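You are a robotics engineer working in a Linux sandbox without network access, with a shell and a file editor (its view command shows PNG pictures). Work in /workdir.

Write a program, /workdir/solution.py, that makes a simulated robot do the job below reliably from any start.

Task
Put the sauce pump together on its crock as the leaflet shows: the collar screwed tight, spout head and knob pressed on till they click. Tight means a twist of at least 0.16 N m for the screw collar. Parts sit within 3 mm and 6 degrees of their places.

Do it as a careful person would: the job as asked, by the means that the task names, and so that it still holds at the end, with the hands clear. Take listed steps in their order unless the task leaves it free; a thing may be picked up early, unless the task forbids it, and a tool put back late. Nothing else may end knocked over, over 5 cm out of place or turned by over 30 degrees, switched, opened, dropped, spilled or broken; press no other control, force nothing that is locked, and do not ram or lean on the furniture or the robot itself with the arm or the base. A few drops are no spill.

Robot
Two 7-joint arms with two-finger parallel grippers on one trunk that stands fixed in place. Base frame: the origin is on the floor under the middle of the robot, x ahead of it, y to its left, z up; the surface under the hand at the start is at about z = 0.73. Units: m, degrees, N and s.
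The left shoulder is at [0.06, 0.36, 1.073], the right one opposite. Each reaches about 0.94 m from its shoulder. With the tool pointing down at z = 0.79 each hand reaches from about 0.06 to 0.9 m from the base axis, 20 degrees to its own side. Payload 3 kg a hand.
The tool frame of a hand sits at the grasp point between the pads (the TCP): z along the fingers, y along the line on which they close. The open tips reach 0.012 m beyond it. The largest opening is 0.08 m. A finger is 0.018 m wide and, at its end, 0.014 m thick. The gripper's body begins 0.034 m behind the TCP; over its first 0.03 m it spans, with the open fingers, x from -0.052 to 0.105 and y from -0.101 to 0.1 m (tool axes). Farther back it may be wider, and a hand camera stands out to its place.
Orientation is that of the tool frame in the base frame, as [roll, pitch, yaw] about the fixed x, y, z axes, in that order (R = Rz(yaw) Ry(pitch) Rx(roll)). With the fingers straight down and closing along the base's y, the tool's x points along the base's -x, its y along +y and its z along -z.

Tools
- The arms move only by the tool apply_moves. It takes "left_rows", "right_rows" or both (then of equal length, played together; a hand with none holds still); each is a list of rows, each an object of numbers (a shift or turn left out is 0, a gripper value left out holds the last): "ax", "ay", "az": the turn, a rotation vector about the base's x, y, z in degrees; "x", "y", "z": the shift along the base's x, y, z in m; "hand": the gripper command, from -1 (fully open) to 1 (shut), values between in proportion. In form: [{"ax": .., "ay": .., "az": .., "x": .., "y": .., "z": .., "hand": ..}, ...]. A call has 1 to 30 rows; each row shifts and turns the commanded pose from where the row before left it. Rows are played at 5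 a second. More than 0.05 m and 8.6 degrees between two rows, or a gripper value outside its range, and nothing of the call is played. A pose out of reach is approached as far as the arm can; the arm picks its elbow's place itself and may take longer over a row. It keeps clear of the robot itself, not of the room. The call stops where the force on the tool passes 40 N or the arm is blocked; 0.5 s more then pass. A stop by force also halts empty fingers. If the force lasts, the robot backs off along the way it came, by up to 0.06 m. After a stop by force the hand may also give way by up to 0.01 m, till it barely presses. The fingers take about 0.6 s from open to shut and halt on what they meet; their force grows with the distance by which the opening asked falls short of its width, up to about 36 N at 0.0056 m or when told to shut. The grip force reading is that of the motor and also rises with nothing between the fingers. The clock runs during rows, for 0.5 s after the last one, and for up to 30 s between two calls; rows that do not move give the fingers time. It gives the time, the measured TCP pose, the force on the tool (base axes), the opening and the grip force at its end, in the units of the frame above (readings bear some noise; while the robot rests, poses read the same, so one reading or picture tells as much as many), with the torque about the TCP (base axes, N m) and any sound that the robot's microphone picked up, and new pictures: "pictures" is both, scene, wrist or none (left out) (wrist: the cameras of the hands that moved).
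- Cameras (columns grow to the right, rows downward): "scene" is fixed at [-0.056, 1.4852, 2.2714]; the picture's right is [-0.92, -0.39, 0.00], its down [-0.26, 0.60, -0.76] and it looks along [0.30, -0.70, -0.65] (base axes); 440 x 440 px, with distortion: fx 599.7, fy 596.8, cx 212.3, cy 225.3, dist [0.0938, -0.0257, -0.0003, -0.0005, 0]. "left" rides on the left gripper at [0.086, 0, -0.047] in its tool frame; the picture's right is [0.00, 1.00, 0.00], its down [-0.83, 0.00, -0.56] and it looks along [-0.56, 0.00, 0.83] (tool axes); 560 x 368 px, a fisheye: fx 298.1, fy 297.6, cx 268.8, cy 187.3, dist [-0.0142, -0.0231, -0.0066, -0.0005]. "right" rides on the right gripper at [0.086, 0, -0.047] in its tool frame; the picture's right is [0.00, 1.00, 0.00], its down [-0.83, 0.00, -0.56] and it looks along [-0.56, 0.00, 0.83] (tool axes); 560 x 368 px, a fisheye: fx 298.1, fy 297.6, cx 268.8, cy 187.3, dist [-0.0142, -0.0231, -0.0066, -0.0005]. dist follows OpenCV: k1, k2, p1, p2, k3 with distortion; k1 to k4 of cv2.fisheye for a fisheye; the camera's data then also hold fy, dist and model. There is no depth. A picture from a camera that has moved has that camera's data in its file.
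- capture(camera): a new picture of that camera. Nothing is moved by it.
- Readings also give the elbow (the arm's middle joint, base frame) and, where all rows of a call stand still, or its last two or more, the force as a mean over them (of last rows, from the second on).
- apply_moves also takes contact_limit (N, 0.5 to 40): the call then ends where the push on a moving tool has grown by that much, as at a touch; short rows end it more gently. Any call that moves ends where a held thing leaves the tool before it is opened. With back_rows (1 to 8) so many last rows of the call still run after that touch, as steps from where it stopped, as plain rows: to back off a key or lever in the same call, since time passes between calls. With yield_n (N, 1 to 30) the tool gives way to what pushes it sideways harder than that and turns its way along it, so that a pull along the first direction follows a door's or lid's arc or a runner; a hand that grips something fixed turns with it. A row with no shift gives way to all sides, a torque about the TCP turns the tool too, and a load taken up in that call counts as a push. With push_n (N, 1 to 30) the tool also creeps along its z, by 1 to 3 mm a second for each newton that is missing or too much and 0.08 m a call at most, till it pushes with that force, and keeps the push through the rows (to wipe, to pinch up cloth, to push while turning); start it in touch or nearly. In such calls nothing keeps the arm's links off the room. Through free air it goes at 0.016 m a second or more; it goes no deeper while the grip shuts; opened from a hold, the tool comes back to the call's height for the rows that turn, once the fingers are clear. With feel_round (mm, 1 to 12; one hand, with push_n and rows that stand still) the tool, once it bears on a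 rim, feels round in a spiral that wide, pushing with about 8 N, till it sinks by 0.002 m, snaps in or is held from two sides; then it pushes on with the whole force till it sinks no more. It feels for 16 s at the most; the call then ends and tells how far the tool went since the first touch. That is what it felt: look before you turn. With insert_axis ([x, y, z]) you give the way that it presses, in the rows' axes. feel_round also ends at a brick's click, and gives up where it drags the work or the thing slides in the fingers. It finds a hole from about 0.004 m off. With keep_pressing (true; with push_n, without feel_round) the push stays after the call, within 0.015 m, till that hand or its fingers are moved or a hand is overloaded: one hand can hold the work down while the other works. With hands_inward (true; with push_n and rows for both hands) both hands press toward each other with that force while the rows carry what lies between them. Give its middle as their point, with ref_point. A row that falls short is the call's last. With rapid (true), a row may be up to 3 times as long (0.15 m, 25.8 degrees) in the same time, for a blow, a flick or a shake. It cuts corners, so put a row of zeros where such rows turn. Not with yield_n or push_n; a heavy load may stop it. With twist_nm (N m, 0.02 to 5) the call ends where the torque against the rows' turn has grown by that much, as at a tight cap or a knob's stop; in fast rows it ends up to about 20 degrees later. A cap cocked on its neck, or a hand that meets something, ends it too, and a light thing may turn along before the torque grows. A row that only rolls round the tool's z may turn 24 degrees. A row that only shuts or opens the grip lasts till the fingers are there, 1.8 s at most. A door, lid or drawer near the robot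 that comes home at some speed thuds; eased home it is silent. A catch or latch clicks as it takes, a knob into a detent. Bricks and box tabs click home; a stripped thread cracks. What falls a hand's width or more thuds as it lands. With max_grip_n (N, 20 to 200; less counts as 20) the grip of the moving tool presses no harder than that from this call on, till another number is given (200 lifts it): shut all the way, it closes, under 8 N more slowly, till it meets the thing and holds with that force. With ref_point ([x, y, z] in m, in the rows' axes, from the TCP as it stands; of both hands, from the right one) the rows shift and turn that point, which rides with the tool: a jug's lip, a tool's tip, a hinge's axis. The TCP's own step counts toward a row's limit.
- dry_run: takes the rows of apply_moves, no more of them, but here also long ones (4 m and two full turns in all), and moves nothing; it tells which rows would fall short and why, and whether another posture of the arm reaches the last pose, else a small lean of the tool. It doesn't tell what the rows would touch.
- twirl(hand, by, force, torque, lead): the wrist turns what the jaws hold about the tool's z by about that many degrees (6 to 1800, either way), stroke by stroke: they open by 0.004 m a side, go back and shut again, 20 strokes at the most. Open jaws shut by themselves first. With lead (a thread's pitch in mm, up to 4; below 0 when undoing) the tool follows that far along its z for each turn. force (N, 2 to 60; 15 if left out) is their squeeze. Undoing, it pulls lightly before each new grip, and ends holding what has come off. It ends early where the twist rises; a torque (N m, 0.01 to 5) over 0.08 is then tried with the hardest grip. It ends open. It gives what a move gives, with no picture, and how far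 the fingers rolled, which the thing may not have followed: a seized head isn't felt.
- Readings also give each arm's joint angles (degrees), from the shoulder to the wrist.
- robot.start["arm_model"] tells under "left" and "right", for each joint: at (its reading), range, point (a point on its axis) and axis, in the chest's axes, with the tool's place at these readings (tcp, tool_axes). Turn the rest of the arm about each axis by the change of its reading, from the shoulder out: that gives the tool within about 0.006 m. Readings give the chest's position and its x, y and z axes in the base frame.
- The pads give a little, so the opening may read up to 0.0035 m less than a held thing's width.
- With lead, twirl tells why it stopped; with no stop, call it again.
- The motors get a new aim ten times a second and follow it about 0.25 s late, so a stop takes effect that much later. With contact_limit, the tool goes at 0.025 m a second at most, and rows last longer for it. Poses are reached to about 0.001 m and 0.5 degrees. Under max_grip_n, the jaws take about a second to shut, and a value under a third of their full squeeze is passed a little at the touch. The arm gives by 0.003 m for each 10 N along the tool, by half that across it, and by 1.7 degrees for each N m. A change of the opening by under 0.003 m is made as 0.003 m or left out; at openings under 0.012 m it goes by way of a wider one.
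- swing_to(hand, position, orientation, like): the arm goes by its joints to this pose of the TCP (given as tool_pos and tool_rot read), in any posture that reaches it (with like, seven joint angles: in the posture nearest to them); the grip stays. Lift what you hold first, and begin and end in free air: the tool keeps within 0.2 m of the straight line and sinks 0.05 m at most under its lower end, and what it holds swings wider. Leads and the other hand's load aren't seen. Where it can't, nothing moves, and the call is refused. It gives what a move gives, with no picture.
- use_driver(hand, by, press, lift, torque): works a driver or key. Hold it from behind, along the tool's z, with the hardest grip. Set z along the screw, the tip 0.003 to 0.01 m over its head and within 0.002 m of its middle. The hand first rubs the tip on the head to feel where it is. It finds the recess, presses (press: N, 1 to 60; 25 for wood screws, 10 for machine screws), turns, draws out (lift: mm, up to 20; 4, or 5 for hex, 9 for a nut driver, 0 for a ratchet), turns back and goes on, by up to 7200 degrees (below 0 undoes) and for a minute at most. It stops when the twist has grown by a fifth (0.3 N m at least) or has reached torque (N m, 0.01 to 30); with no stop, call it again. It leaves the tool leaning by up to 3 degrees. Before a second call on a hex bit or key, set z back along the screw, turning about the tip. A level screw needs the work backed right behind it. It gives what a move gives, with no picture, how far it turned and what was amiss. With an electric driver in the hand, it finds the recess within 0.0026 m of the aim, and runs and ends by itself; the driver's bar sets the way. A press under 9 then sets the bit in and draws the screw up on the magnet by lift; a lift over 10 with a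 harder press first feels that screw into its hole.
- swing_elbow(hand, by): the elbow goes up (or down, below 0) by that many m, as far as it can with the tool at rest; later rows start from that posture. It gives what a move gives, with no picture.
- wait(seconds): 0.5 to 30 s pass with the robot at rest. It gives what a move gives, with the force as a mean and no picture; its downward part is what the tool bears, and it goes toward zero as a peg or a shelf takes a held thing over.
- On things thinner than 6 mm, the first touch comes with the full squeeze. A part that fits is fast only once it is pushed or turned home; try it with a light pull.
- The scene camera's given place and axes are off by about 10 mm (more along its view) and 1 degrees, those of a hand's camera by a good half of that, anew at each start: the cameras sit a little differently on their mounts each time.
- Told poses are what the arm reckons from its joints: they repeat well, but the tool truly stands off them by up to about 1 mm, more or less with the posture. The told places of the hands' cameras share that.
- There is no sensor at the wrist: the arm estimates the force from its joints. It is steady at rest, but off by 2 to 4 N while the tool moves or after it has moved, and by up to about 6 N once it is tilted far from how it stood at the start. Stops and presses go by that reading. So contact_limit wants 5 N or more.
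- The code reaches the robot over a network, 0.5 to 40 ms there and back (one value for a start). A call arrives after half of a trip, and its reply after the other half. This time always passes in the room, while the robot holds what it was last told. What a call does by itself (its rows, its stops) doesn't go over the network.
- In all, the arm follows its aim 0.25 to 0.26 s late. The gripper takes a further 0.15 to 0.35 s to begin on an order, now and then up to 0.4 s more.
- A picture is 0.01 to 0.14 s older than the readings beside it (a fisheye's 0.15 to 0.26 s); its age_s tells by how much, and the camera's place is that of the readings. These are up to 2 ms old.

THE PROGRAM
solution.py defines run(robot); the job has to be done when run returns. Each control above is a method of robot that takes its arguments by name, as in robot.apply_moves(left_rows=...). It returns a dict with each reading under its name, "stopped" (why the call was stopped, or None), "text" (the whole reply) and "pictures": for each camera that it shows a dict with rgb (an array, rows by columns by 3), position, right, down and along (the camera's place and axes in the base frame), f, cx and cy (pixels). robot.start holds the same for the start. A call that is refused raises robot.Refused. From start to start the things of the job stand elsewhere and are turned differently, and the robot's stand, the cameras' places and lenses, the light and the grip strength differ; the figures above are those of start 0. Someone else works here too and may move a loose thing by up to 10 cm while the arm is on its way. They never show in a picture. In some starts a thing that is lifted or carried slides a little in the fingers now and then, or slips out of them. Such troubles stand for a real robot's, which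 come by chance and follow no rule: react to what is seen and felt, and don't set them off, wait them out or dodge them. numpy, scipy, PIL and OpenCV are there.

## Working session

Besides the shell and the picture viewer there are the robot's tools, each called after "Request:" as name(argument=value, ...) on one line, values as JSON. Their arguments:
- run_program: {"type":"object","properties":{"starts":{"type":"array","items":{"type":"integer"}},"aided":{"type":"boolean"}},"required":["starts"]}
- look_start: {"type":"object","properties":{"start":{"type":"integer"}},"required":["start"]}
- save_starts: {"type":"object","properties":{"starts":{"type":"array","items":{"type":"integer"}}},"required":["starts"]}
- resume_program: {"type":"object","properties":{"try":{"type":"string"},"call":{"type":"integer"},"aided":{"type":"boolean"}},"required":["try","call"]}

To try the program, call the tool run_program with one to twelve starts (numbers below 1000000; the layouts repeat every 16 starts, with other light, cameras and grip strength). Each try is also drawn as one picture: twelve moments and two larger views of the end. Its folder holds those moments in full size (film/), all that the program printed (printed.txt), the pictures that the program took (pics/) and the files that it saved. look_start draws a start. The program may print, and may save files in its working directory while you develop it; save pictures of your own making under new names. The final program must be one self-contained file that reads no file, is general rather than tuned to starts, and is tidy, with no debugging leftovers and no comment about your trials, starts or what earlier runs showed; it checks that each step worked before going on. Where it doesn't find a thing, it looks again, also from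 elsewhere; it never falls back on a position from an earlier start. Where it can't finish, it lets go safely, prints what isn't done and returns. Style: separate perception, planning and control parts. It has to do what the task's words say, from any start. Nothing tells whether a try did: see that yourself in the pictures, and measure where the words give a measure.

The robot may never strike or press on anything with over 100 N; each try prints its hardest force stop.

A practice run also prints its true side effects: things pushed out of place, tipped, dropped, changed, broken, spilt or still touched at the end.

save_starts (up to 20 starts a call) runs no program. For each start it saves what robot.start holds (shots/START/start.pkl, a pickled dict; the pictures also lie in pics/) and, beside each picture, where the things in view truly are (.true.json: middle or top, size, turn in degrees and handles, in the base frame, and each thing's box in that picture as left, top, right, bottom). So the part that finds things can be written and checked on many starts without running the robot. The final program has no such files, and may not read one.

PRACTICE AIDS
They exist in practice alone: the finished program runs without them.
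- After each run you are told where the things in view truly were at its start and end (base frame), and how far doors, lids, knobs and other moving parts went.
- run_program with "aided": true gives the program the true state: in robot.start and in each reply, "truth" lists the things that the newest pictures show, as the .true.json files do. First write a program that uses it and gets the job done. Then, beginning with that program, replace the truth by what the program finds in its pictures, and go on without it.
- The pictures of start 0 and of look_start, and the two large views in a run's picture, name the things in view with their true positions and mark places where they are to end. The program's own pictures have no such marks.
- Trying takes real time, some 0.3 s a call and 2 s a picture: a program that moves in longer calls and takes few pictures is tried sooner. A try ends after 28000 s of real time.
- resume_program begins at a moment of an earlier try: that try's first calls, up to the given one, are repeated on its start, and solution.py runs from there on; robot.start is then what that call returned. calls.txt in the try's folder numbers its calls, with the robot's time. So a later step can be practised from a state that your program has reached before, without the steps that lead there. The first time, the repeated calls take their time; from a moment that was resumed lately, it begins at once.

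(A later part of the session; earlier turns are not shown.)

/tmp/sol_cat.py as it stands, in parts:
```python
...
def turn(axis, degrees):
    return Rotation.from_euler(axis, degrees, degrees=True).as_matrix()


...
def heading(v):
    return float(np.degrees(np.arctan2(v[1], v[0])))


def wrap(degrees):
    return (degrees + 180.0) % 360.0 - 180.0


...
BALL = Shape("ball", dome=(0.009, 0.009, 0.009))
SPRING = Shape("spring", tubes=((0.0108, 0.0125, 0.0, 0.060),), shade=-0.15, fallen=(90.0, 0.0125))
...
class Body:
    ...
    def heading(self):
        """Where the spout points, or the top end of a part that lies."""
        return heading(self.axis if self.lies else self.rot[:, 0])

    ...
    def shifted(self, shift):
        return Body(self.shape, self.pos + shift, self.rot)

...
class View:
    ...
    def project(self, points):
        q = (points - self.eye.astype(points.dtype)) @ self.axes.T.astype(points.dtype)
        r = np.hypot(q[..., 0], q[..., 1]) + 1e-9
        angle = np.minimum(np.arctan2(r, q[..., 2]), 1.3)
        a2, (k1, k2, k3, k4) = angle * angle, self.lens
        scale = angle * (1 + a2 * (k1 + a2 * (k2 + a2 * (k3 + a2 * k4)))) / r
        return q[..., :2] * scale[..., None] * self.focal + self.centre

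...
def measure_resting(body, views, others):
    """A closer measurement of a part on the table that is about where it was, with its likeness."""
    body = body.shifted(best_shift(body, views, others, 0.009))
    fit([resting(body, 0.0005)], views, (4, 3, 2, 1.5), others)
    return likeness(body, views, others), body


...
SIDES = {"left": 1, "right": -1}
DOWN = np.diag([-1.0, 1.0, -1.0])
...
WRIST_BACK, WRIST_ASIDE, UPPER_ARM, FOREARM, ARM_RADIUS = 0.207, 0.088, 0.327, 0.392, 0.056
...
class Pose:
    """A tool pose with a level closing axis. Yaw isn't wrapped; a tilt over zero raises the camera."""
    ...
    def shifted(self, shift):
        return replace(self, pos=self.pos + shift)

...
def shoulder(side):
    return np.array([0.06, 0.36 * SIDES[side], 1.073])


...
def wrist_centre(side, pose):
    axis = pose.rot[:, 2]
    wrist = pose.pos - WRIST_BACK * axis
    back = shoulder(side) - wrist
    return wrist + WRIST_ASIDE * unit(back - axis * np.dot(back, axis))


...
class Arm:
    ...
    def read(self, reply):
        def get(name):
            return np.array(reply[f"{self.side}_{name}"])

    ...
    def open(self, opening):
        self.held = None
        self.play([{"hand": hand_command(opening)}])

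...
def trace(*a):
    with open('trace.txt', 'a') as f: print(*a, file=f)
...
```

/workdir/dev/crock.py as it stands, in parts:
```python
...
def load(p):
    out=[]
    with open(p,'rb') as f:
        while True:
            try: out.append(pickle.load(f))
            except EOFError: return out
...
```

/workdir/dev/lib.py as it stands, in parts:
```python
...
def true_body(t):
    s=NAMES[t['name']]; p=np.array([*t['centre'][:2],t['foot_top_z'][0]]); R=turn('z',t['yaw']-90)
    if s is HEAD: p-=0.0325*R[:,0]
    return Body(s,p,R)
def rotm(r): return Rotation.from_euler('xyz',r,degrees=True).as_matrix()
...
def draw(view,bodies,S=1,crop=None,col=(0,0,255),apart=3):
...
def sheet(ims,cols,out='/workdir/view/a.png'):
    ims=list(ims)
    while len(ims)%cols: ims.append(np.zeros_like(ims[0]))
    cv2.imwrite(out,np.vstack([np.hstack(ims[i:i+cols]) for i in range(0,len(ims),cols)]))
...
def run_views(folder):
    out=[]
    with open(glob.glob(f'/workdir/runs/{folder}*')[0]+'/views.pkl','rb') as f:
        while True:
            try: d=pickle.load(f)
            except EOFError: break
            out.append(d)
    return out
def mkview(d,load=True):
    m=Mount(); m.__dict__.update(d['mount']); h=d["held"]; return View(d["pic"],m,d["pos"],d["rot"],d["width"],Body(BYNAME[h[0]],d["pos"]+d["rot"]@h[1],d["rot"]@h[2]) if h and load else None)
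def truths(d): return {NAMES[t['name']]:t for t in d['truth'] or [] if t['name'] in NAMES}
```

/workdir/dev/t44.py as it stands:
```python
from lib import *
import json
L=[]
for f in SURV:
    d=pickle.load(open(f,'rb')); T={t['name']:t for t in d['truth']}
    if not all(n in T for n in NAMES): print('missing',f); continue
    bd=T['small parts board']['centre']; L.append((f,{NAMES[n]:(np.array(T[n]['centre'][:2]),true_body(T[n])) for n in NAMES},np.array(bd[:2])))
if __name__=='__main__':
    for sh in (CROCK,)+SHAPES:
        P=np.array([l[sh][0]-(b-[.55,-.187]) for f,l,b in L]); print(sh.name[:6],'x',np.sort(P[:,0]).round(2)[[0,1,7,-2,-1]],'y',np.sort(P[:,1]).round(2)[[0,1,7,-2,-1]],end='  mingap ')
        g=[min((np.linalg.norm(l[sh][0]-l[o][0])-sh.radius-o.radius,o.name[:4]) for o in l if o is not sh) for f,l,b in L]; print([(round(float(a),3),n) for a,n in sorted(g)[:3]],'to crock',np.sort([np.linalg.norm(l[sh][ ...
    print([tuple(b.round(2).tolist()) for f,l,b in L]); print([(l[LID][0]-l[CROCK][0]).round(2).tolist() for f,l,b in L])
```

View /workdir/view/a.png

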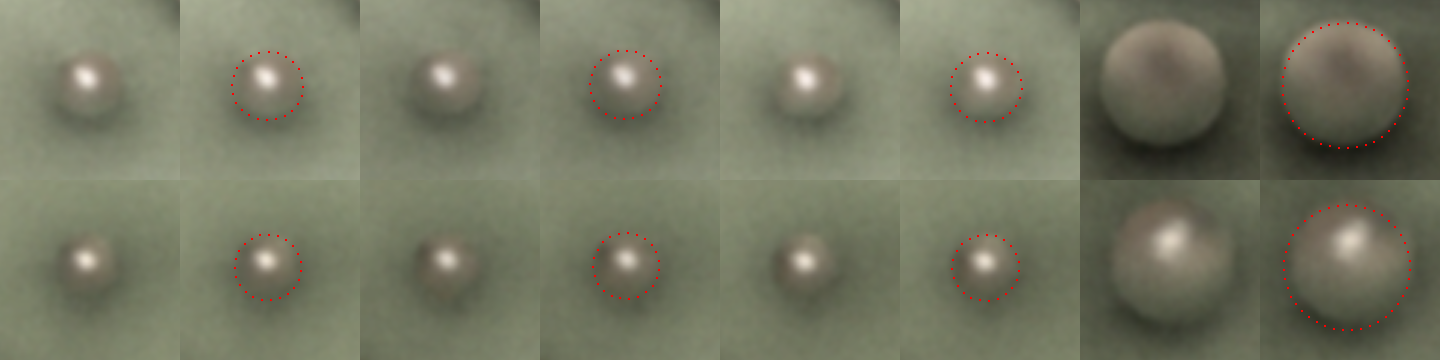

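```bash
cd /workdir/dev; cat > t49.py <<'EOF'
from lib import *
import re
for run in sorted(glob.glob('/workdir/runs/02[1-6]_*')):
    name=os.path.basename(run)
    tr=open(run+'/trace.txt').read()
    sv=re.findall(r'survey ball err (\[.*?\])',tr)
    calls=[int(c) for c in re.findall(r'rest .* ball .*#(\d+)',tr)]
    try: D=[d for d in run_views(name) if d['call'] in calls]
    except Exception as e: continue
    out=[]
    for d in D:
        v=mkview(d); T=truths(d)
        if BALL not in T: continue
        b=true_body(T[BALL]); dist=np.linalg.norm(v.eye-b.middle)
        s,f=measure_resting(b,[v],[])
        ab=[measure_resting(b.shifted(0.035*turn('z',a)[:,0]),[v],[])[0] for a in range(0,360,60)]
        out.append(f"{'close' if dist<0.17 else 'far'} {s:.2f} e{np.linalg.norm((f.pos-b.pos)[:2])*1000:.1f} abs {np.median(ab):.2f}/{max(ab):.2f}")
    print(name[:3],name[9:],sv[:1],' | '.join(out[-2:]))
EOF
python t49.py
```

```text
021 1 ['[-0.4 -0.5  0.2]'] far 0.62 e1.1 abs 0.09/0.15 | close 0.69 e1.2 abs 0.17/0.21
021 2 ['[ 0.6 -0.4  0. ]'] far 0.66 e0.4 abs 0.05/0.08 | close 0.67 e1.3 abs 0.07/0.09
022 32 ['[-1.463e+02  5.421e+02 -1.000e-01]'] far 0.00 e0.0 abs 0.00/0.00 | far 0.00 e0.0 abs 0.00/0.00
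022 36 ['[-0.3  0.9  0. ]'] far 0.48 e5.5 abs 0.08/0.12 | close 0.65 e0.8 abs 0.15/0.20
022 37 ['[-0.1  0.5  0. ]'] far 0.53 e1.1 abs 0.12/0.16 | close 0.55 e1.2 abs 0.15/0.24
022 46 ['[-0.5 -0.3  0.1]'] far 0.60 e0.6 abs 0.10/0.13 | close 0.65 e0.3 abs 0.16/0.26
023 19 ['[ 0.8 -0.3  0.1]'] far 0.64 e1.2 abs 0.09/0.13 | close 0.71 e0.7 abs 0.12/0.21
023 22 ['[ 0.4  0.6 -0. ]'] far 0.68 e1.0 abs 0.04/0.10 | close 0.66 e1.0 abs 0.12/0.21
023 23 ['[ 0.7 -0.2 -0. ]'] far 0.57 e1.2 abs 0.03/0.11 | close 0.73 e0.8 abs 0.09/0.16
023 32 ['[ 0.1 -0.7 -0.1]'] far 0.48 e0.5 abs 0.11/0.20 | close 0.83 e0.2 abs 0.15/0.18
024 100 ['[-0.5 -0.8  0.1]'] far 0.65 e0.7 abs 0.09/0.14 | close 0.63 e0.2 abs 0.12/0.16
024 104 ['[-0.9 -0.4  0.1]'] far 0.46 e5.0 abs 0.07/0.15 | close 0.70 e0.4 abs 0.12/0.28
024 105 ['[0.6 0.6 0. ]'] far 0.37 e4.8 abs 0.06/0.11 | close 0.64 e1.1 abs 0.11/0.28
024 106 ['[ 0.7 -0.4  0.1]'] far 0.52 e4.6 abs 0.03/0.12 | close 0.57 e0.6 abs 0.08/0.17
024 107 ['[ 0.1 -1.   0.1]'] far 0.61 e0.3 abs 0.05/0.12 | close 0.51 e0.8 abs 0.11/0.16
024 108 ['[ 0.6 -0.5  0.1]'] far 0.67 e0.7 abs 0.10/0.16 | close 0.57 e1.0 abs 0.07/0.18
024 109 ['[-0.1 -0.1  0. ]'] far 0.43 e1.5 abs 0.05/0.12 | close 0.65 e1.8 abs 0.04/0.20
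024 111 ['[ 0.4 -1.3  0. ]'] far 0.59 e1.4 abs 0.06/0.12 | close 0.63 e1.3 abs 0.11/0.17
025 107 ['[ 0.2 -1.   0.1]'] 
025 111 ['[ 0.3 -1.3  0.1]'] far 0.48 e0.9 abs 0.08/0.14 | close 0.59 e0.9 abs 0.14/0.19
026 109 ['[-0.3  0.   0. ]'] far 0.39 e1.2 abs 0.08/0.16 | close 0.59 e1.7 abs 0.08/0.19
026 112 ['[0.3 0.4 0.1]'] far 0.38 e4.6 abs 0.08/0.16 | close 0.82 e0.8 abs 0.14/0.21
```

```bash
cd /workdir; ls -d runs/0[12][0-9]_* | wc -l; grep -H "SLIP\|slipped\|thud\|left the tool" runs/*/trace.txt | cut -c6-170; grep -H "MOVED" runs/*/trace.txt | cut -c6-200 | head -20
```

```text
50
018_start0/trace.txt:   >> call 174 t=316.7 stopped in row 4 (right hand): the held thing left the tool; the commanded pose is now the measured one
018_start0/trace.txt:SLIP [0.62468722 0.19581326 0.87068134] 0.0385 0.05
018_start0/trace.txt:SETBACK the collar slipped out of the fingers
018_start1/trace.txt:   >> call 99 t=191.3 heard: thud
018_start1/trace.txt:  released ['heard: thud']
018_start6/trace.txt:   >> call 137 t=298.3 heard: thud
018_start6/trace.txt:  released ['heard: thud']
021_start1/trace.txt:   >> call 105 t=196.0 heard: thud
021_start2/trace.txt:   >> call 111 t=211.5 heard: thud
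022_start37/trace.txt:   >> call 108 t=212.6 heard: thud
022_start46/trace.txt:   >> call 105 t=195.5 heard: thud
023_start19/trace.txt:   >> call 148 t=301.6 heard: thud
023_start32/trace.txt:   >> call 109 t=202.9 heard: thud
024_start100/trace.txt:   >> call 105 t=188.6 heard: thud
024_start104/trace.txt:   >> call 108 t=195.9 heard: thud
024_start105/trace.txt:   >> call 178 t=288.1 stopped in row 1 (right hand): the held thing left the tool; the commanded pose is now the measured one
024_start105/trace.txt:SLIP [0.70759318 0.00160115 0.75971686] 0.0 0.0492
024_start105/trace.txt:SETBACK the collar slipped out of the fingers
024_start106/trace.txt:   >> call 147 t=299.1 heard: thud
024_start107/trace.txt:   >> call 111 t=211.0 heard: thud
024_start108/trace.txt:   >> call 105 t=191.0 heard: thud
024_start109/trace.txt:   >> call 109 t=199.2 heard: thud
024_start111/trace.txt:   >> call 108 t=198.5 heard: thud
025_start107/trace.txt:   >> call 75 t=152.3 heard: thud
025_start111/trace.txt:   >> call 160 t=323.2 heard: thud
026_start109/trace.txt:   >> call 204 t=435.0 heard: thud
026_start112/trace.txt:   >> call 202 t=429.3 heard: thud
026_start112/trace.txt:   >> call 224 t=465.7 stopped in row 4 (right hand): the held thing left the tool; the commanded pose is now the measured one
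026_start112/trace.txt:SLIP [ 0.52916885 -0.12271152  0.88452254] 0.0 0.0244
026_start112/trace.txt:SETBACK the spring slipped out of the fingers
018_start6/trace.txt:   MOVED crock lid [0.744, 0.286, 0.744] -> [0.707, 0.247, 0.744] yaw 138.0 138.0 call 32 tcps [0.745, 0.2864, 0.7959] [0.38, -0.4803, 1.0801]
023_start19/trace.txt:   MOVED crock lid [0.703, 0.211, 0.744] -> [0.65, 0.193, 0.744] yaw 90.0 91.0 call 34 tcps [0.7034, 0.21, 0.7954] [0.38, -0.4796, 1.0802]
023_start19/trace.txt:   MOVED crock lid [0.65, 0.193, 0.744] -> [0.63, 0.187, 0.744] yaw 91.0 91.0 call 35 tcps [0.703, 0.2097, 0.795] [0.3801, -0.4797, 1.0802]
023_start32/trace.txt:   MOVED screw collar [0.625, 0.194, 0.747] -> [0.71, 0.196, 0.748] yaw -126.0 -132.0 call 175 tcps [0.3799, 0.4801, 1.0803] [0.6244, 0.1925, 0.8022]
023_start32/trace.txt:   MOVED screw collar [0.71, 0.196, 0.748] -> [0.72, 0.196, 0.747] yaw -132.0 -134.0 call 176 tcps [0.3799, 0.4801, 1.0803] [0.6244, 0.1925, 0.8026]
024_start100/trace.txt:   MOVED spout head [0.766, -0.087, 0.747] -> [0.793, -0.15, 0.747] yaw -59.0 -56.0 call 293 tcps [0.3788, 0.4799, 1.0806] [0.7917, -0.0718, 0.8046]
024_start106/trace.txt:   MOVED crock lid [0.662, 0.128, 0.744] -> [0.659, 0.182, 0.744] yaw 80.0 78.0 call 33 tcps [0.3786, 0.4811, 1.0806] [0.6632, 0.1279, 0.7947]
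024_start106/trace.txt:   MOVED crock lid [0.659, 0.182, 0.744] -> [0.658, 0.193, 0.744] yaw 78.0 78.0 call 34 tcps [0.3787, 0.481, 1.0806] [0.6632, 0.1278, 0.7948]
026_start109/trace.txt:   MOVED sauce crock [0.597, 0.128, 0.782] -> [0.522, 0.128, 0.782] yaw 6.0 7.0 call 34 tcps [0.3807, 0.4782, 1.0799] [0.474, 0.14, 0.8287]
026_start109/trace.txt:   MOVED screw collar [0.541, 0.319, 0.747] -> [0.504, 0.351, 0.748] yaw -1.0 3.0 call 280 tcps [0.5408, 0.3187, 0.8019] [0.3799, -0.4804, 1.0805]
026_start109/trace.txt:   MOVED screw collar [0.504, 0.351, 0.748] -> [0.489, 0.364, 0.747] yaw 3.0 3.0 call 281 tcps [0.5407, 0.3186, 0.802] [0.3799, -0.4804, 1.0804]
026_start112/trace.txt:   MOVED sauce crock [0.723, -0.07, 0.782] -> [0.658, -0.032, 0.782] yaw -3.0 -3.0 call 34 tcps [0.3801, 0.4792, 1.0796] [0.6162, -0.0052, 0.83]
```

```bash
cd /workdir; sed -n 118,141p runs/026_start112/trace.txt | cut -c1-200; sed -n 196,206p runs/026_start112/calls.txt | cut -c1-200
```

```text
     held 0.48 d [-0.2 -0.1  0.2] swing 0.2 nominal ball err [ 0.1  0.6 -0.2]  TILT 1 #196
   pump 0.67 barrel err [0.2 0.4 0. ]  #196
     held 0.54 d [-0.3 -0.1  0.2] swing 0.1 nominal ball err [ 0.4  0.  -0.3]  TILT 1 #198
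   pump 0.69 barrel err [0.6 1.  0. ]  #198
  aim [ 0.6 -0.6  1.5]
  short 0.4 [-0.9 -1.4 -1.9] False
     at ball err [-0.   0.3 -0.3]  TILT 1 #201
   >> call 202 t=429.3 heard: thud
STRAIGHTEN right [-143.4   58.   133.   149.9  -39.1   80.4   14.6]
   to [-19.5 -38.1  -0.9 152.8  -0.7  65.3 -19.9] [ 0.3795 -0.4798  1.08  ]
   pump 0.60 barrel err [0.1 1.  0. ]  #208
  bore ball 0.042
   pump 0.67 barrel err [0. 1. 0.]  #210
  bore spring 0.006
   >> call 211 t=None every row is in reach
   >> call 212 t=None every row is in reach
TAKE spring right 58 0 0 None
   rest 0.60 spring err [ 0.3 -0.4 -0. ]  #214
   rest 0.57 spring err [-1.  -1.7 -0.1]  #217
     both spring err [-0.8  0.2 -0.9]  #217
  grip 0.0244 [ 0.4 -0.3 -0.2]
   >> call 224 t=465.7 stopped in row 4 (right hand): the held thing left the tool; the commanded pose is now the measured one
SLIP [ 0.52916885 -0.12271152  0.88452254] 0.0 0.0244
SETBACK the spring slipped out of the fingers
196 423.7 s apply_moves
197 424.8 s apply_moves
198 425.7 s apply_moves
199 426.7 s apply_moves
200 427.6 s apply_moves
201 428.3 s apply_moves
202 429.3 s apply_moves
203 430.4 s apply_moves
204 431.3 s apply_moves
205 434.9 s apply_moves
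206 439.7 s swing_to
```

```bash
cd /workdir/dev; cat > t50.py <<'EOF'
from lib import *
D=[d for d in run_views('026_start112') if d['call']>224]
print(len(D),[d['call'] for d in D][:40])
ims=[]
for d in D[:12]:
    v=mkview(d); T=truths(d)
    c=v.project(np.array([0.563,-0.146,0.748]))
    if 30<c[0]<530 and 20<c[1]<340:
        ims.append(draw(v,[],3,(int(c[0])-60,int(c[1])-60,int(c[0])+60,int(c[1])+60)))
        print(T.get(SPRING))
sheet(ims,4)
EOF
rm -f ../view/a.png; python t50.py | cut -c1-250
```

```text
144 [232, 234, 236, 238, 240, 242, 246, 248, 250, 252, 254, 256, 259, 261, 263, 265, 267, 269, 272, 274, 276, 278, 280, 282, 285, 287, 289, 291, 293, 295, 298, 300, 302, 304, 306, 308, 314, 316, 318, 320]
{'name': 'pump spring', 'centre': [0.563, -0.146, 0.748], 'size': [0.025, 0.025, 0.06], 'yaw': 59.0, 'tilt': 80, 'foot_top_z': [0.728, 0.767]}
{'name': 'pump spring', 'centre': [0.563, -0.146, 0.748], 'size': [0.025, 0.025, 0.06], 'yaw': 59.0, 'tilt': 80, 'foot_top_z': [0.728, 0.767]}
{'name': 'pump spring', 'centre': [0.563, -0.146, 0.748], 'size': [0.025, 0.025, 0.06], 'yaw': 59.0, 'tilt': 80, 'foot_top_z': [0.728, 0.767]}
{'name': 'pump spring', 'centre': [0.563, -0.146, 0.748], 'size': [0.025, 0.025, 0.06], 'yaw': 59.0, 'tilt': 80, 'foot_top_z': [0.728, 0.767]}
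{'name': 'pump spring', 'centre': [0.563, -0.146, 0.748], 'size': [0.025, 0.025, 0.06], 'yaw': 59.0, 'tilt': 80, 'foot_top_z': [0.728, 0.767]}
{'name': 'pump spring', 'centre': [0.563, -0.146, 0.748], 'size': [0.025, 0.025, 0.06], 'yaw': 59.0, 'tilt': 80, 'foot_top_z': [0.728, 0.767]}
{'name': 'pump spring', 'centre': [0.563, -0.146, 0.748], 'size': [0.025, 0.025, 0.06], 'yaw': 59.0, 'tilt': 80, 'foot_top_z': [0.728, 0.767]}
{'name': 'pump spring', 'centre': [0.563, -0.146, 0.748], 'size': [0.025, 0.025, 0.06], 'yaw': 59.0, 'tilt': 80, 'foot_top_z': [0.728, 0.767]}
```

View /workdir/view/a.png

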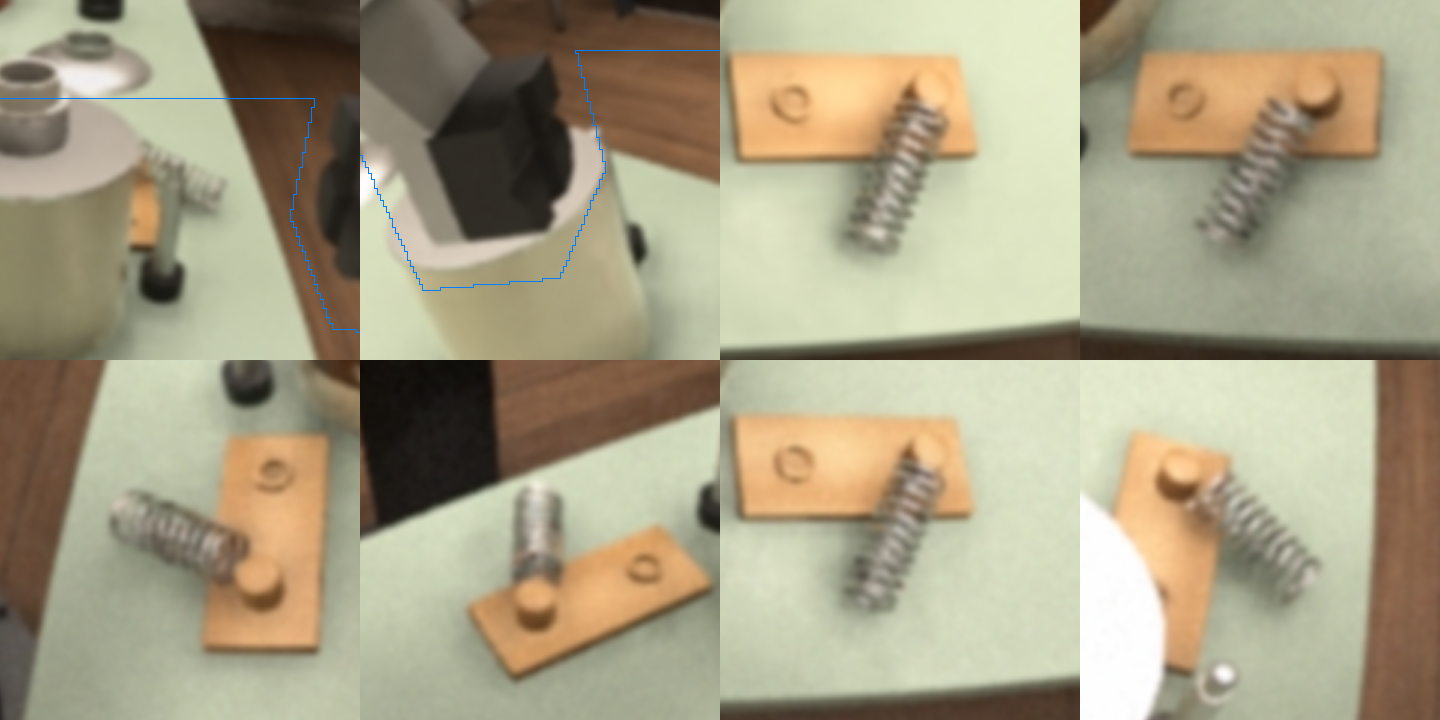

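```bash
cd /workdir/dev; cat joints.py | head -30; cat crock.py | head -20; grep -l swing_elbow *.py ../runs/*/solution.py | head; python - <<'EOF'
import pickle,numpy as np
s=pickle.load(open('/workdir/shots/0/start.pkl','rb'))
m=s['arm_model']
print(m.keys()); 
for side in ('left','right'):
    print(type(m[side]))
    print(m[side])
EOF
```

```text
import pickle,sys,numpy as np
def load(p):
    out=[]
    with open(p,'rb') as f:
        while True:
            try: out.append(pickle.load(f))
            except EOFError: return out
for run in sys.argv[1:]:
    T=load(run+'/truths.pkl')
    print(run,len(T))
    for side in ('left','right'):
        J=np.array([r[side+'_joint angles'] for n,r in T if side+'_joint angles' in r])
        print(side,'min',J.min(0),'max',J.max(0)); print('   j1',J[::len(J)//24,0].round().astype(int)); print('   j3',J[::len(J)//24,2].round().astype(int))
import pickle,sys,numpy as np
def load(p):
    out=[]
    with open(p,'rb') as f:
        while True:
            try: out.append(pickle.load(f))
            except EOFError: return out
if __name__=='__main__':
  for run in sys.argv[1:]:
    T=load(run+'/truths.pkl'); last=None; print(run)
    for n,r in T:
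        t={x['name']:x for x in r.get('truth') or []}
        if 'sauce crock' in t:
            c=t['sauce crock']; cur=np.array([c['centre'][0]*1000,c['centre'][1]*1000,c['yaw']])
            if last is not None and np.abs(cur-last).max()>1.5:
                s='left' if r['left_tool_pos'][2]<r['right_tool_pos'][2] else 'right'
                print('  ',n,(cur-last).round(),c['tilt'],s,'F',r[s+'_force'],'T',r[s+'_ft_torque'][2],'w',r[s+'_grip_width']); last=cur
            if last is None: last=cur
dict_keys(['left', 'right'])
<class 'dict'>
{'at': [8.0, -19.38, 7.47, 134.17, 2.73, 65.05, 13.89], 'range': [[-164.0, 164.0], [-99.0, 99.0], [-164.0, 164.0], [6.0, 174.0], [-164.0, 164.0], [-33.0, 179.0], [-209.0, 119.0]], 'point': [[0.06, 0.36, 0.0], [0.06, 0.36, 0.0], [-0.0438, 0.3746, 0.2981], [0.0311, 0.3532, 0.3252], [0.4019, 0.2574, 0.2381], [0.4019, 0.2574, 0.2381], [0.4874, 0.2362, 0.1312]], 'axis': [[0.0, 0.0, -1.0], [0.1392, 0.9903, 0.0], [0.3285, -0.0462, -0.9434], [0.2595, 0.9648, 0.0431], [-0.8803, 0.2179, 0.4214], [0.2403, 0.9707, 0.0], [-0.0004, 0.0001, 1.0]], 'slides': [False, False, False, False, False, False, False], 'tcp': [0.4874, 0.2362, 0.0312], 'tool_axes': [[-1.0, 0.0002, -0.0004], [0.0002, 1.0, -0.0001], [0.0004, -0.0001, -1.0]]}
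<class 'dict'>
{'at': [6.75, -6.17, 5.49, 135.09, 0.78, 51.04, 11.67], 'range': [[-164.0, 164.0], [-99.0, 99.0], [-164.0, 164.0], [6.0, 174.0], [-164.0, 164.0], [-33.0, 179.0], [-209.0, 119.0]], 'point': [[0.06, -0.36, 0.0], [0.06, -0.36, 0.0], [0.0263, -0.364, 0.3142], [0.1064, -0.3466, 0.323], [0.4494, -0.2742, 0.1457], [0.4494, -0.2742, 0.1457], [0.5355, -0.2563, 0.0387]], 'axis': [[0.0, 0.0, 1.0], [-0.1175, 0.9931, 0.0], [-0.1067, -0.0126, 0.9942], [-0.2115, 0.9773, -0.0103], [0.7614, 0.1581, -0.6287], [-0.2031, 0.9792, 0.0003], [0.0, 0.0003, -1.0]], 'slides': [False, False, False, False, False, False, False], 'tcp': [0.5355, -0.2563, -0.0613], 'tool_axes': [[-1.0, -0.0008, 0.0], [-0.0008, 1.0, 0.0003], [0.0, 0.0003, -1.0]]}
```

```bash
cd /workdir/dev; cat > t51.py <<'EOF'
from lib import *
from crock import load
M=pickle.load(open('/workdir/shots/0/start.pkl','rb'))['arm_model']
def fk(side,q):
    m=M[side]; P=np.array(m['point'],float); A=np.array(m['axis'],float)
    for i in range(7):
        R=Rotation.from_rotvec(A[i]*np.radians(q[i]-m['at'][i])).as_matrix()
        P[i+1:]=P[i]+(P[i+1:]-P[i])@R.T; A[i+1:]=A[i+1:]@R.T
    return P+[0,0,1.073],A
if __name__=='__main__':
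  rows=[]
  for run in sorted(glob.glob('/workdir/runs/02[3-6]_*')):
    T=load(run+'/truths.pkl'); prev={}
    for n,r in T:
        for side in SIDES:
            if side+'_tool_pos' not in r: continue
            w=r[side+'_grip_width']; pos=np.array(r[side+'_tool_pos'])
            if prev.get(side,0)-w>0.008 and pos[2]<0.87 and r[side+'_grip_force']>5:
                rot=rotm(r[side+'_tool_rot']); level=rot@DOWN; tilt=np.degrees(np.arctan2(-level[2,0],level[2,2])); pose=Pose(pos,heading(level[:,1])-90,tilt)
                q=r[side+'_joint angles']; P,A=fk(side,q)
                dev=wrap(heading(P[5]-P[6])-heading(wrist_centre(side,pose)-(pos-WRIST_BACK*rot[:,2])))
                rows.append((np.hypot(*(pos-shoulder(side))[:2]),SIDES[side]*dev,q[2],q[4],q[5],tilt))
            prev[side]=w
  R=np.array(rows); print(len(R))
  for lo,hi in ((.4,.52),(.52,.58),(.58,.64),(.64,.7),(.7,.9)):
    s=R[(R[:,0]>=lo)&(R[:,0]<hi)]; print(lo,hi,len(s),'dev',np.sort(s[:,1]).round().astype(int),'j6',s[:,4].mean().round())
EOF
python t51.py
```

```text
125
0.4 0.52 9 dev [-34 -33 -19 -12  -5  -4   7  12  14] j6 15.0
0.52 0.58 16 dev [-38 -18 -14 -11  -9  -9  -9  -4  -2  -1  -1   0   1   8  16  31] j6 23.0
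0.58 0.64 20 dev [-34 -22 -22 -19 -12 -10  -7  -7  -6  -6  -5  -5  -4  -4  -2  -2   9   9
  15  27] j6 34.0
0.64 0.7 31 dev [-31 -26 -23 -10  -9  -9  -9  -8  -8  -7  -6  -5  -5  -4  -4  -4  -3  -3
  -1  -1   0   0   1   4   6   6   9  11  13  25  47] j6 44.0
0.7 0.9 49 dev [-23 -16 -15 -15 -14 -12 -12 -11 -11 -11 -11 -10  -9  -8  -8  -7  -7  -7
  -6  -5  -5  -5  -4  -4  -4  -3  -3  -2  -2  -2  -2  -1   0   1   2   4
   4   4   4   9  11  12  14  14  14  15  16  17  18] j6 51.0
```

```bash
cd /workdir; grep -n "TAKE knob" -A12 runs/026_start109/trace.txt | cut -c1-200 | head -30; cd dev; python - <<'EOF'
from lib import *
from crock import load
T=load('/workdir/runs/026_start109/truths.pkl')
for n,r in T[-900:]:
    if 'left_tool_pos' in r and np.hypot(r['left_tool_pos'][0]-0.538,r['left_tool_pos'][1]-0.238)<0.02 and n<520: print(n,r['left_tool_pos'],r['left_joint angles'],str(r.get('stopped'))[:30])
EOF
```

```text
297:TAKE knob left -139 -5 13 None
298-   rest 0.81 knob err [-0.3 -1.3  0. ]  #548
299-   rest 0.75 knob err [ 0.2 -1.6  0. ]  #551
300-     both knob err [ 0.  -1.7 -0.1]  #551
301-   >> call 553 t=1064.6 the left forearm leant on something, up to 32 N
302-   >> call 553 t=1064.6 hardest press of base, trunk or arm so far: 31 N
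303-   >> call 554 t=1066.4 the left forearm leant on something, up to 47 N
304-   >> call 554 t=1066.4 hardest press of base, trunk or arm so far: 46 N
305-   >> call 554 t=1066.4 stops so far: 1
306-   >> call 554 t=1066.4 stopped in row 2 (left hand): the arm was blocked (forearm on something outside); the commanded pose is now the measured one
307-SETBACK the left arm was stopped: stopped in row 2 (left hand): the arm was blocked (forearm on something outside); the commanded pose is now the measured one
308-   >> call 555 t=None taken
309-   >> call 556 t=None taken
--
386:TAKE knob left -57 -5 13 None
387-   >> call 588 t=1140.9 hardest press of base, trunk or arm so far: 46 N
388-   >> call 588 t=1140.9 stops so far: 1
389-   >> call 589 t=1141.8 hardest press of base, trunk or arm so far: 46 N
390-   >> call 589 t=1141.8 stops so far: 1
391-   rest 0.83 knob err [-0.3 -1.1  0. ]  #589
392-   >> call 590 t=1145.0 hardest press of base, trunk or arm so far: 46 N
393-   >> call 590 t=1145.0 stops so far: 1
394-   >> call 591 t=1148.1 hardest press of base, trunk or arm so far: 46 N
395-   >> call 591 t=1148.1 stops so far: 1
396-   >> call 592 t=1149.0 hardest press of base, trunk or arm so far: 46 N
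397-   >> call 592 t=1149.0 stops so far: 1
398-   rest 0.81 knob err [ 0.  -1.2  0.1]  #592
3 [0.5199, 0.2396, 1.0004] [2.0, -2.0, 11.9, 130.2, 3.0, 61.7, 12.4] None
4 [0.5198, 0.2397, 1.0002] [1.9, -2.2, 11.9, 130.4, 3.1, 61.4, 12.3] None
110 [0.5203, 0.2391, 1.0013] [0.9, -2.1, 13.1, 130.1, 2.9, 61.7, 12.7] None
111 [0.5202, 0.239, 1.0003] [0.9, -2.1, 13.1, 130.2, 2.9, 61.6, 12.7] None
151 [0.5206, 0.2397, 1.0006] [15.8, -1.9, -1.9, 130.1, 2.5, 61.9, 13.0] None
152 [0.5205, 0.2399, 1.0005] [15.8, -2.0, -1.9, 130.1, 2.5, 61.8, 13.0] None
301 [0.5202, 0.2412, 1.0007] [18.8, -2.2, -5.1, 130.4, 2.6, 61.5, 12.9] None
302 [0.5207, 0.2399, 1.0006] [18.8, -2.0, -5.0, 130.2, 2.7, 61.6, 13.0] None
```

```bash
cd /workdir; grep -n "^54[4-9] \|^55[0-5] " runs/026_start109/calls.txt; cat > solution.py <<'EOF'
import numpy as np
def show(tag, r):
    print(tag, r['left_tool_pos'], r['left_joint angles'], r['left_elbow'], r['stopped'], r['time_s'])
def run(robot):
    show('start', robot.start)
    r = robot.swing_elbow(hand='left', by=0.2); show('swung', r); print(r['text'].splitlines()[:2], r['text'].splitlines()[-2:])
    r = robot.apply_moves(left_rows=[{'z': -0.015}] * 9); show('down', r)
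    r = robot.swing_elbow(hand='left', by=0.2); show('swung', r)
    r = robot.apply_moves(left_rows=[{'z': -0.004}] * 8, contact_limit=9); show('down', r)
    r = robot.apply_moves(left_rows=[{'z': 0.02}] * 8); show('up', r)
    r = robot.apply_moves(left_rows=[{'az': 7.5}] * 16); show('turn', r)
    r = robot.swing_elbow(hand='left', by=0.2); show('swung', r)
    r = robot.apply_moves(left_rows=[{'az': -7.5}] * 16); show('turn', r)
    r = robot.swing_elbow(hand='left', by=0.2); show('swung', r)
EOF
```

```text
544:544 1048.3 s apply_moves
545:545 1050.6 s dry_run
546:546 1050.6 s dry_run
547:547 1053.5 s apply_moves
548:548 1054.5 s apply_moves
549:549 1057.4 s apply_moves
550:550 1060.6 s apply_moves
551:551 1061.5 s apply_moves
552:552 1063.1 s apply_moves
553:553 1064.6 s apply_moves
554:554 1066.4 s apply_moves
555:555 1066.4 s capture
```

Request:
resume_program(try="026_start109", call=549, aided=true)

```text
start 109: the program ran to its end; ended at 1075 s after 9 calls; force stops 0; side effects: none; picture: runs/027_start109/film.png
truly, at the start (base frame, m): sauce crock middle [0.598, 0.127, 0.782], turned 6.0 degrees; crock lid middle [0.686, 0.276, 0.744], turned 46.0 degrees; pump barrel middle [0.698, 0.106, 0.794], turned 103.0 degrees; valve ball middle [0.61, -0.099, 0.739], turned 149.0 degrees; pump spring middle [0.613, 0.011, 0.76], turned 21.0 degrees; pump plunger middle [0.754, -0.076, 0.774], turned -152.0 degrees; screw collar middle [0.541, 0.319, 0.747], turned -1.0 degrees; spout head middle [0.73, -0.017, 0.747], turned 85.0 degrees; push knob middle [0.538, 0.238, 0.74], turned 116.0 degrees; small parts board middle [0.55, -0.038, 0.742], turned -90.0 degrees; crank grip middle [0.6, 0.475, 0.752], turned -90.0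 degrees; churn crank middle [0.55, 0.585, 0.753], turned -90.0 degrees; large tier middle [0.56, -0.247, 0.743], turned -90.0 degrees; crank nut middle [0.67, 0.475, 0.741], turned -90.0 degrees; can lid middle [0.65, 0.58, 0.743], turned -90.0 degrees
truly, at the end (base frame, m): sauce crock middle [0.523, 0.127, 0.782], turned 5.0 degrees; crock lid middle [0.524, 0.126, 0.842], turned 22.0 degrees; pump barrel middle [0.524, 0.126, 0.809], turned 91.0 degrees; valve ball middle [0.524, 0.126, 0.758], turned 158.0 degrees; pump spring middle [0.525, 0.126, 0.8], turned 35.0 degrees; pump plunger middle [0.525, 0.127, 0.874], turned -153.0 degrees; screw collar middle [0.524, 0.126, 0.86], turned -127.0 degrees; spout head middle [0.528, 0.095, 0.928], turned 6.0 degrees; push knob middle [0.538, 0.238, 0.74], turned 116.0 degrees; crank grip middle [0.6, 0.475, 0.752], turned -90.0 degrees; crank nut middle [0.67, 0.475, 0.741], turned -90.0 degrees; small parts board middle [0.55, -0.038, 0.742], turned -90.0 degrees; tier spacer middle [0.54, -0.458, 0.738], turned -90.0 degrees; tier spacer middle [0.54, -0.378, 0.738], turned -90.0 degrees; churn crank middle [0.55, 0.585, 0.753], turned -90.0 degrees; can lid middle [0.65, 0.58, 0.743], turned -90.0 degrees
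start [0.5379, 0.2365, 0.9772] [35.1, -0.8, -21.6, 133.8, 4.9, 49.7, -128.1] [0.137, 0.3428, 1.3898] None 1057.9
swung [0.5379, 0.2367, 0.9769] [35.0, -0.7, -21.6, 133.8, 4.9, 49.6, -128.1] [0.137, 0.3428, 1.3898] None 1058.7
['time_s: 1058.7', 'left_tool_pos: [0.5379, 0.2367, 0.9769]'] ['chest position: [0.0001, 0.0001, 1.073]', 'chest axes: [[1.0, 0.0, 0.0], [0.0, 1.0, 0.0], [0.0, 0.0, 1.0]]']
down [0.5375, 0.2369, 0.8419] [36.1, 16.9, -21.0, 136.3, 19.5, 31.9, -139.4] [0.211, 0.2859, 1.3531] None 1061.0
swung [0.5375, 0.2366, 0.8421] [36.2, 16.9, -21.0, 136.3, 19.4, 31.9, -139.3] [0.211, 0.2859, 1.3531] None 1061.9
down [0.5377, 0.2362, 0.8103] [33.9, 21.6, -18.1, 135.4, 23.1, 28.4, -142.2] [0.231, 0.2752, 1.3379] None 1064.0
up [0.5372, 0.2365, 0.971] [36.2, -0.3, -22.7, 134.3, 5.2, 48.7, -128.3] [0.1391, 0.3422, 1.3892] None 1066.1
turn [0.5378, 0.2366, 0.9704] [31.3, -3.2, -16.9, 139.9, -0.7, 38.4, -3.3] [0.1249, 0.3491, 1.3928] None 1069.8
swung [0.5378, 0.2366, 0.9704] [31.3, -3.1, -17.0, 139.9, -0.7, 38.4, -3.6] [0.1249, 0.3491, 1.3928] None 1070.6
turn [0.5377, 0.2362, 0.9703] [31.5, 0.0, -18.0, 134.1, 5.5, 48.8, -128.8] [0.14, 0.3411, 1.389] None 1074.3
swung [0.5377, 0.2362, 0.9703] [31.5, 0.0, -18.0, 134.1, 5.5, 48.8, -128.6] [0.14, 0.3411, 1.389] None 1075.2
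```

```bash
cd /workdir; cat > solution.py <<'EOF'
import numpy as np
def show(tag, r):
    print(tag, r['left_tool_pos'], r['left_tool_rot'], r['left_joint angles'], r['left_elbow'], r['stopped'], r['time_s'])
def straight(robot, r):
    q = r['left_joint angles']
    like = [q[0] + q[2], q[1], 0, q[3], 0, q[5], q[6]]
    return robot.swing_to(hand='left', position=r['left_tool_pos'], orientation=r['left_tool_rot'], like=like)
def run(robot):
    show('start', robot.start)
    r = straight(robot, robot.start); show('swung', r); print(r['text'].splitlines()[:2], r['text'].splitlines()[-2:])
    r = robot.apply_moves(left_rows=[{'z': -0.015}] * 9); show('down', r)
    r = robot.apply_moves(left_rows=[{'z': -0.004}] * 22, contact_limit=9); show('down', r)
    r = robot.apply_moves(left_rows=[{'z': 0.02}] * 12); show('up', r)
    r = robot.apply_moves(left_rows=[{'y': -0.03, 'x': 0.02}] * 8); show('aside', r)
    r = straight(robot, r); show('swung', r)
    r = robot.apply_moves(left_rows=[{'az': 7.5}] * 16); show('turn', r)
    r = straight(robot, r); show('swung', r)
EOF
```

```text
(no output)
```

Request:
resume_program(try="026_start109", call=549, aided=true)

```text
start 109: the program ran to its end; ended at 1078 s after 8 calls; force stops 0; side effects: none; picture: runs/028_start109/film.png
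truly, at the start (base frame, m): sauce crock middle [0.598, 0.127, 0.782], turned 6.0 degrees; crock lid middle [0.686, 0.276, 0.744], turned 46.0 degrees; pump barrel middle [0.698, 0.106, 0.794], turned 103.0 degrees; valve ball middle [0.61, -0.099, 0.739], turned 149.0 degrees; pump spring middle [0.613, 0.011, 0.76], turned 21.0 degrees; pump plunger middle [0.754, -0.076, 0.774], turned -152.0 degrees; screw collar middle [0.541, 0.319, 0.747], turned -1.0 degrees; spout head middle [0.73, -0.017, 0.747], turned 85.0 degrees; push knob middle [0.538, 0.238, 0.74], turned 116.0 degrees; small parts board middle [0.55, -0.038, 0.742], turned -90.0 degrees; crank grip middle [0.6, 0.475, 0.752], turned -90.0 degrees; churn crank middle [0.55, 0.585, 0.753], turned -90.0 degrees; large tier middle [0.56, -0.247, 0.743], turned -90.0 degrees; crank nut middle [0.67, 0.475, 0.741], turned -90.0 degrees; can lid middle [0.65, 0.58, 0.743], turned -90.0 degrees
truly, at the end (base frame, m): sauce crock middle [0.523, 0.127, 0.782], turned 5.0 degrees; crock lid middle [0.524, 0.126, 0.842], turned 22.0 degrees; pump plunger middle [0.525, 0.127, 0.874], turned -153.0 degrees; screw collar middle [0.524, 0.126, 0.86], turned -127.0 degrees; spout head middle [0.528, 0.095, 0.928], turned 6.0 degrees; push knob middle [0.538, 0.238, 0.74], turned 116.0 degrees; small parts board middle [0.55, -0.038, 0.742], turned -90.0 degrees; leaflet middle [0.949, 0.106, 0.863], turned -90.0 degrees; fountain basin middle [0.73, -0.233, 0.745], turned -90.0 degrees; tier spacer middle [0.54, -0.458, 0.738], turned -90.0 degrees; large tier middle [0.56, -0.247, 0.743], turned -90.0 degrees; tier spacer middle [0.54, -0.378, 0.738], turned -90.0 degrees
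start [0.5379, 0.2365, 0.9772] [179.9, 4.8, 41.7] [35.1, -0.8, -21.6, 133.8, 4.9, 49.7, -128.1] [0.137, 0.3428, 1.3898] None 1057.9
swung [0.5379, 0.2367, 0.9769] [179.9, 4.8, 41.7] [35.0, -0.7, -21.6, 133.8, 4.9, 49.6, -128.1] [0.137, 0.3428, 1.3898] None 1059.3
['time_s: 1059.3', 'left_tool_pos: [0.5379, 0.2367, 0.9769]'] ['chest position: [0.0001, 0.0001, 1.073]', 'chest axes: [[1.0, 0.0, 0.0], [0.0, 1.0, 0.0], [0.0, 0.0, 1.0]]']
down [0.5381, 0.2368, 0.8416] [179.9, 4.9, 41.7] [31.8, 16.6, -16.9, 136.3, 17.2, 31.6, -137.8] [0.214, 0.2929, 1.3531] None 1061.6
down [0.5377, 0.236, 0.7547] [179.9, 4.8, 41.7] [27.7, 29.9, -10.8, 133.1, 26.5, 22.0, -145.2] [0.269, 0.2679, 1.307] None 1066.5
up [0.5379, 0.2366, 0.9946] [179.9, 4.7, 41.7] [31.7, -2.5, -18.3, 132.9, 4.0, 52.1, -127.4] [0.129, 0.348, 1.3921] None 1069.5
aside [0.698, -0.0034, 0.9951] [-179.9, 4.8, 41.8] [37.2, 40.1, -12.6, 71.3, 13.3, 71.5, -115.3] [0.282, 0.214, 1.2631] None 1071.6
swung [0.6981, -0.0037, 0.9959] [-180.0, 4.7, 41.7] [27.7, 39.3, 1.4, 71.7, 3.7, 70.6, -110.8] [0.2931, 0.236, 1.2651] None 1072.7
turn [0.698, -0.0034, 0.9955] [180.0, 4.9, 162.1] [45.0, 36.2, -20.1, 80.8, 12.4, 60.4, 5.5] [0.2558, 0.2039, 1.2819] None 1076.5
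swung [0.6983, -0.0034, 0.9958] [-179.8, 4.9, 161.9] [30.0, 34.6, -0.2, 81.0, -0.8, 59.6, 12.1] [0.2741, 0.2372, 1.2858] None 1077.7
```

```bash
cd /workdir/dev; cat t13.py; cat synth.py; cat t47.py
```

```text
from lib import *
for f in SURV[int(sys.argv[1])::2]:
    V,M,T,B,d=stock(f); S=Scene(); S.pump=[B['crock']]; S.loose={b.shape:b for n,b in B.items() if n!='crock'}; S.clutter=Clutter(V,S.bodies()); P=Planner(S)
    S.label=label=heading(T['crock'].rot[:,0]); side='left'; out=f.split('/')[-2][4:]; t0=time.time()
    show=lambda st,t:f" | {st.shape.name[:4]} "+('NONE' if t is None else f"{t.side[0]}{t.grasp.tilt:+.0f} c{t.cost:.0f}{' RELAY' if t.spot else ''}{' pin' if t.grip is PIN_GRIP else ''}")
    for i,st in enumerate(STEPS):
        if st.shape is PLUNGER:
            for l in STEPS[i+1:]:
                t=P.transfer(l,side)
                if t is None or t.spot: out+=show(l,t)+' early'
                if t and t.spot: S.loose[l.shape]=t.spot
        for k in range(2):
            t=P.transfer(st,side); out+=show(st,t)
            if t is None or not t.spot: break
            S.loose[st.shape]=t.spot
        if t: side=t.side
        del S.loose[st.shape]
        if st.way!='drop': S.pump.append(Body(st.shape,S.pump[0].pos+st.seat*UP,turn('z',label)))
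    print(out,round(time.time()-t0),flush=True)
from t44 import *
mod.trace=lambda *a:None
RANGE={CROCK:((.53,.75),(-.12,.08)),LID:((.51,.78),(.11,.22)),COLLAR:((.49,.8),(-.17,.2)),KNOB:((.49,.8),(-.08,.22)),BARREL:((.49,.81),(-.28,.11)),HEAD:((.5,.79),(-.24,.04)),PLUNGER:((.5,.84),(-.31,.03)),SPRING:((.48,.81),(-.3,.17)),BALL:((.49,.82),(-.3,.13))}
_C={}
def layout(seed):
    rng=np.random.default_rng(seed); f,_,bd=L[seed%len(L)]
    if f not in _C:
        V,M,T,B,d=stock(f); _C[f]=Clutter(V,list(B.values()))
    C=_C[f]; off=bd-[.55,-.187]
    while True:
        out=[]
        for sh,R in RANGE.items():
            for k in range(100):
                b=on_table(sh,np.r_[[rng.uniform(*r) for r in R]+off,0],rng.uniform(-180,180)); pts=b.surface()
                if C.lookup(C.room,pts).min()>0.022 and all(gap(pts,columns([o])).min()>(.039 if o.shape is CROCK else .029) for o in out): out.append(b); break
            else: break
        else: break
    S=Scene(); S.pump=out[:1]; S.loose={b.shape:b for b in out[1:]}; S.clutter=C; S.label=out[0].heading; return S
def simulate(S,early=(PLUNGER,)):
    P=Planner(S); side='left'; out=''; ok=True; relayed=set()
    def reach(st):
        nonlocal out
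        for k in range(3):
            t=P.transfer(st,side,relay=st not in relayed)
            if t is None or not t.spot: return t
            out+=f' [{st.shape.name[:4]} U{t.cost:.0f}{"pin" if t.grip is PIN_GRIP else ""}]'; S.loose[st.shape]=t.spot; relayed.add(st)
    for i,st in enumerate(STEPS):
        if st.shape in early:
            for l in STEPS[i+1:]: reach(l)
        t=reach(st)
        if t is None: ok=False; out+=f' NONE {st.shape.name} {S.loose[st.shape].pos[:2].round(2)} crock {S.pump[0].pos[:2].round(2)}'
        else: side=t.side; out+=f' {t.cost:.0f}'
        del S.loose[st.shape]
        if st.way!='drop': S.pump.append(Body(st.shape,S.pump[0].pos+st.seat*UP,turn('z',S.label)))
        if st.way=='screw' and P.screwing() is None: ok=False; out+=' NOSCREW'
    return ok,out
if __name__=='__main__':
    for seed in range(int(sys.argv[1]),int(sys.argv[2]),2):
        t0=time.time(); ok,out=simulate(layout(seed)); print(seed,'ok' if ok else 'FAIL',out,f'{time.time()-t0:.0f}s',flush=True)
from synth import *
for seed in [int(a) for a in sys.argv[1:]]:
    S=layout(seed); P=Planner(S); t0=time.time(); msgs=[]; mod.trace=lambda *a:msgs.append(a); w=P.making_room(); t1=time.time()-t0
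    if w: S.pump[0]=S.pump[0].shifted(w[2])
    ok,out=simulate(S); print(seed,msgs[0][1],w and (w[0],round(w[1].yaw),w[1].tilt,w[2].round(3)),f'{t1:.0f}s','ok' if ok else 'FAIL',out,flush=True)
```

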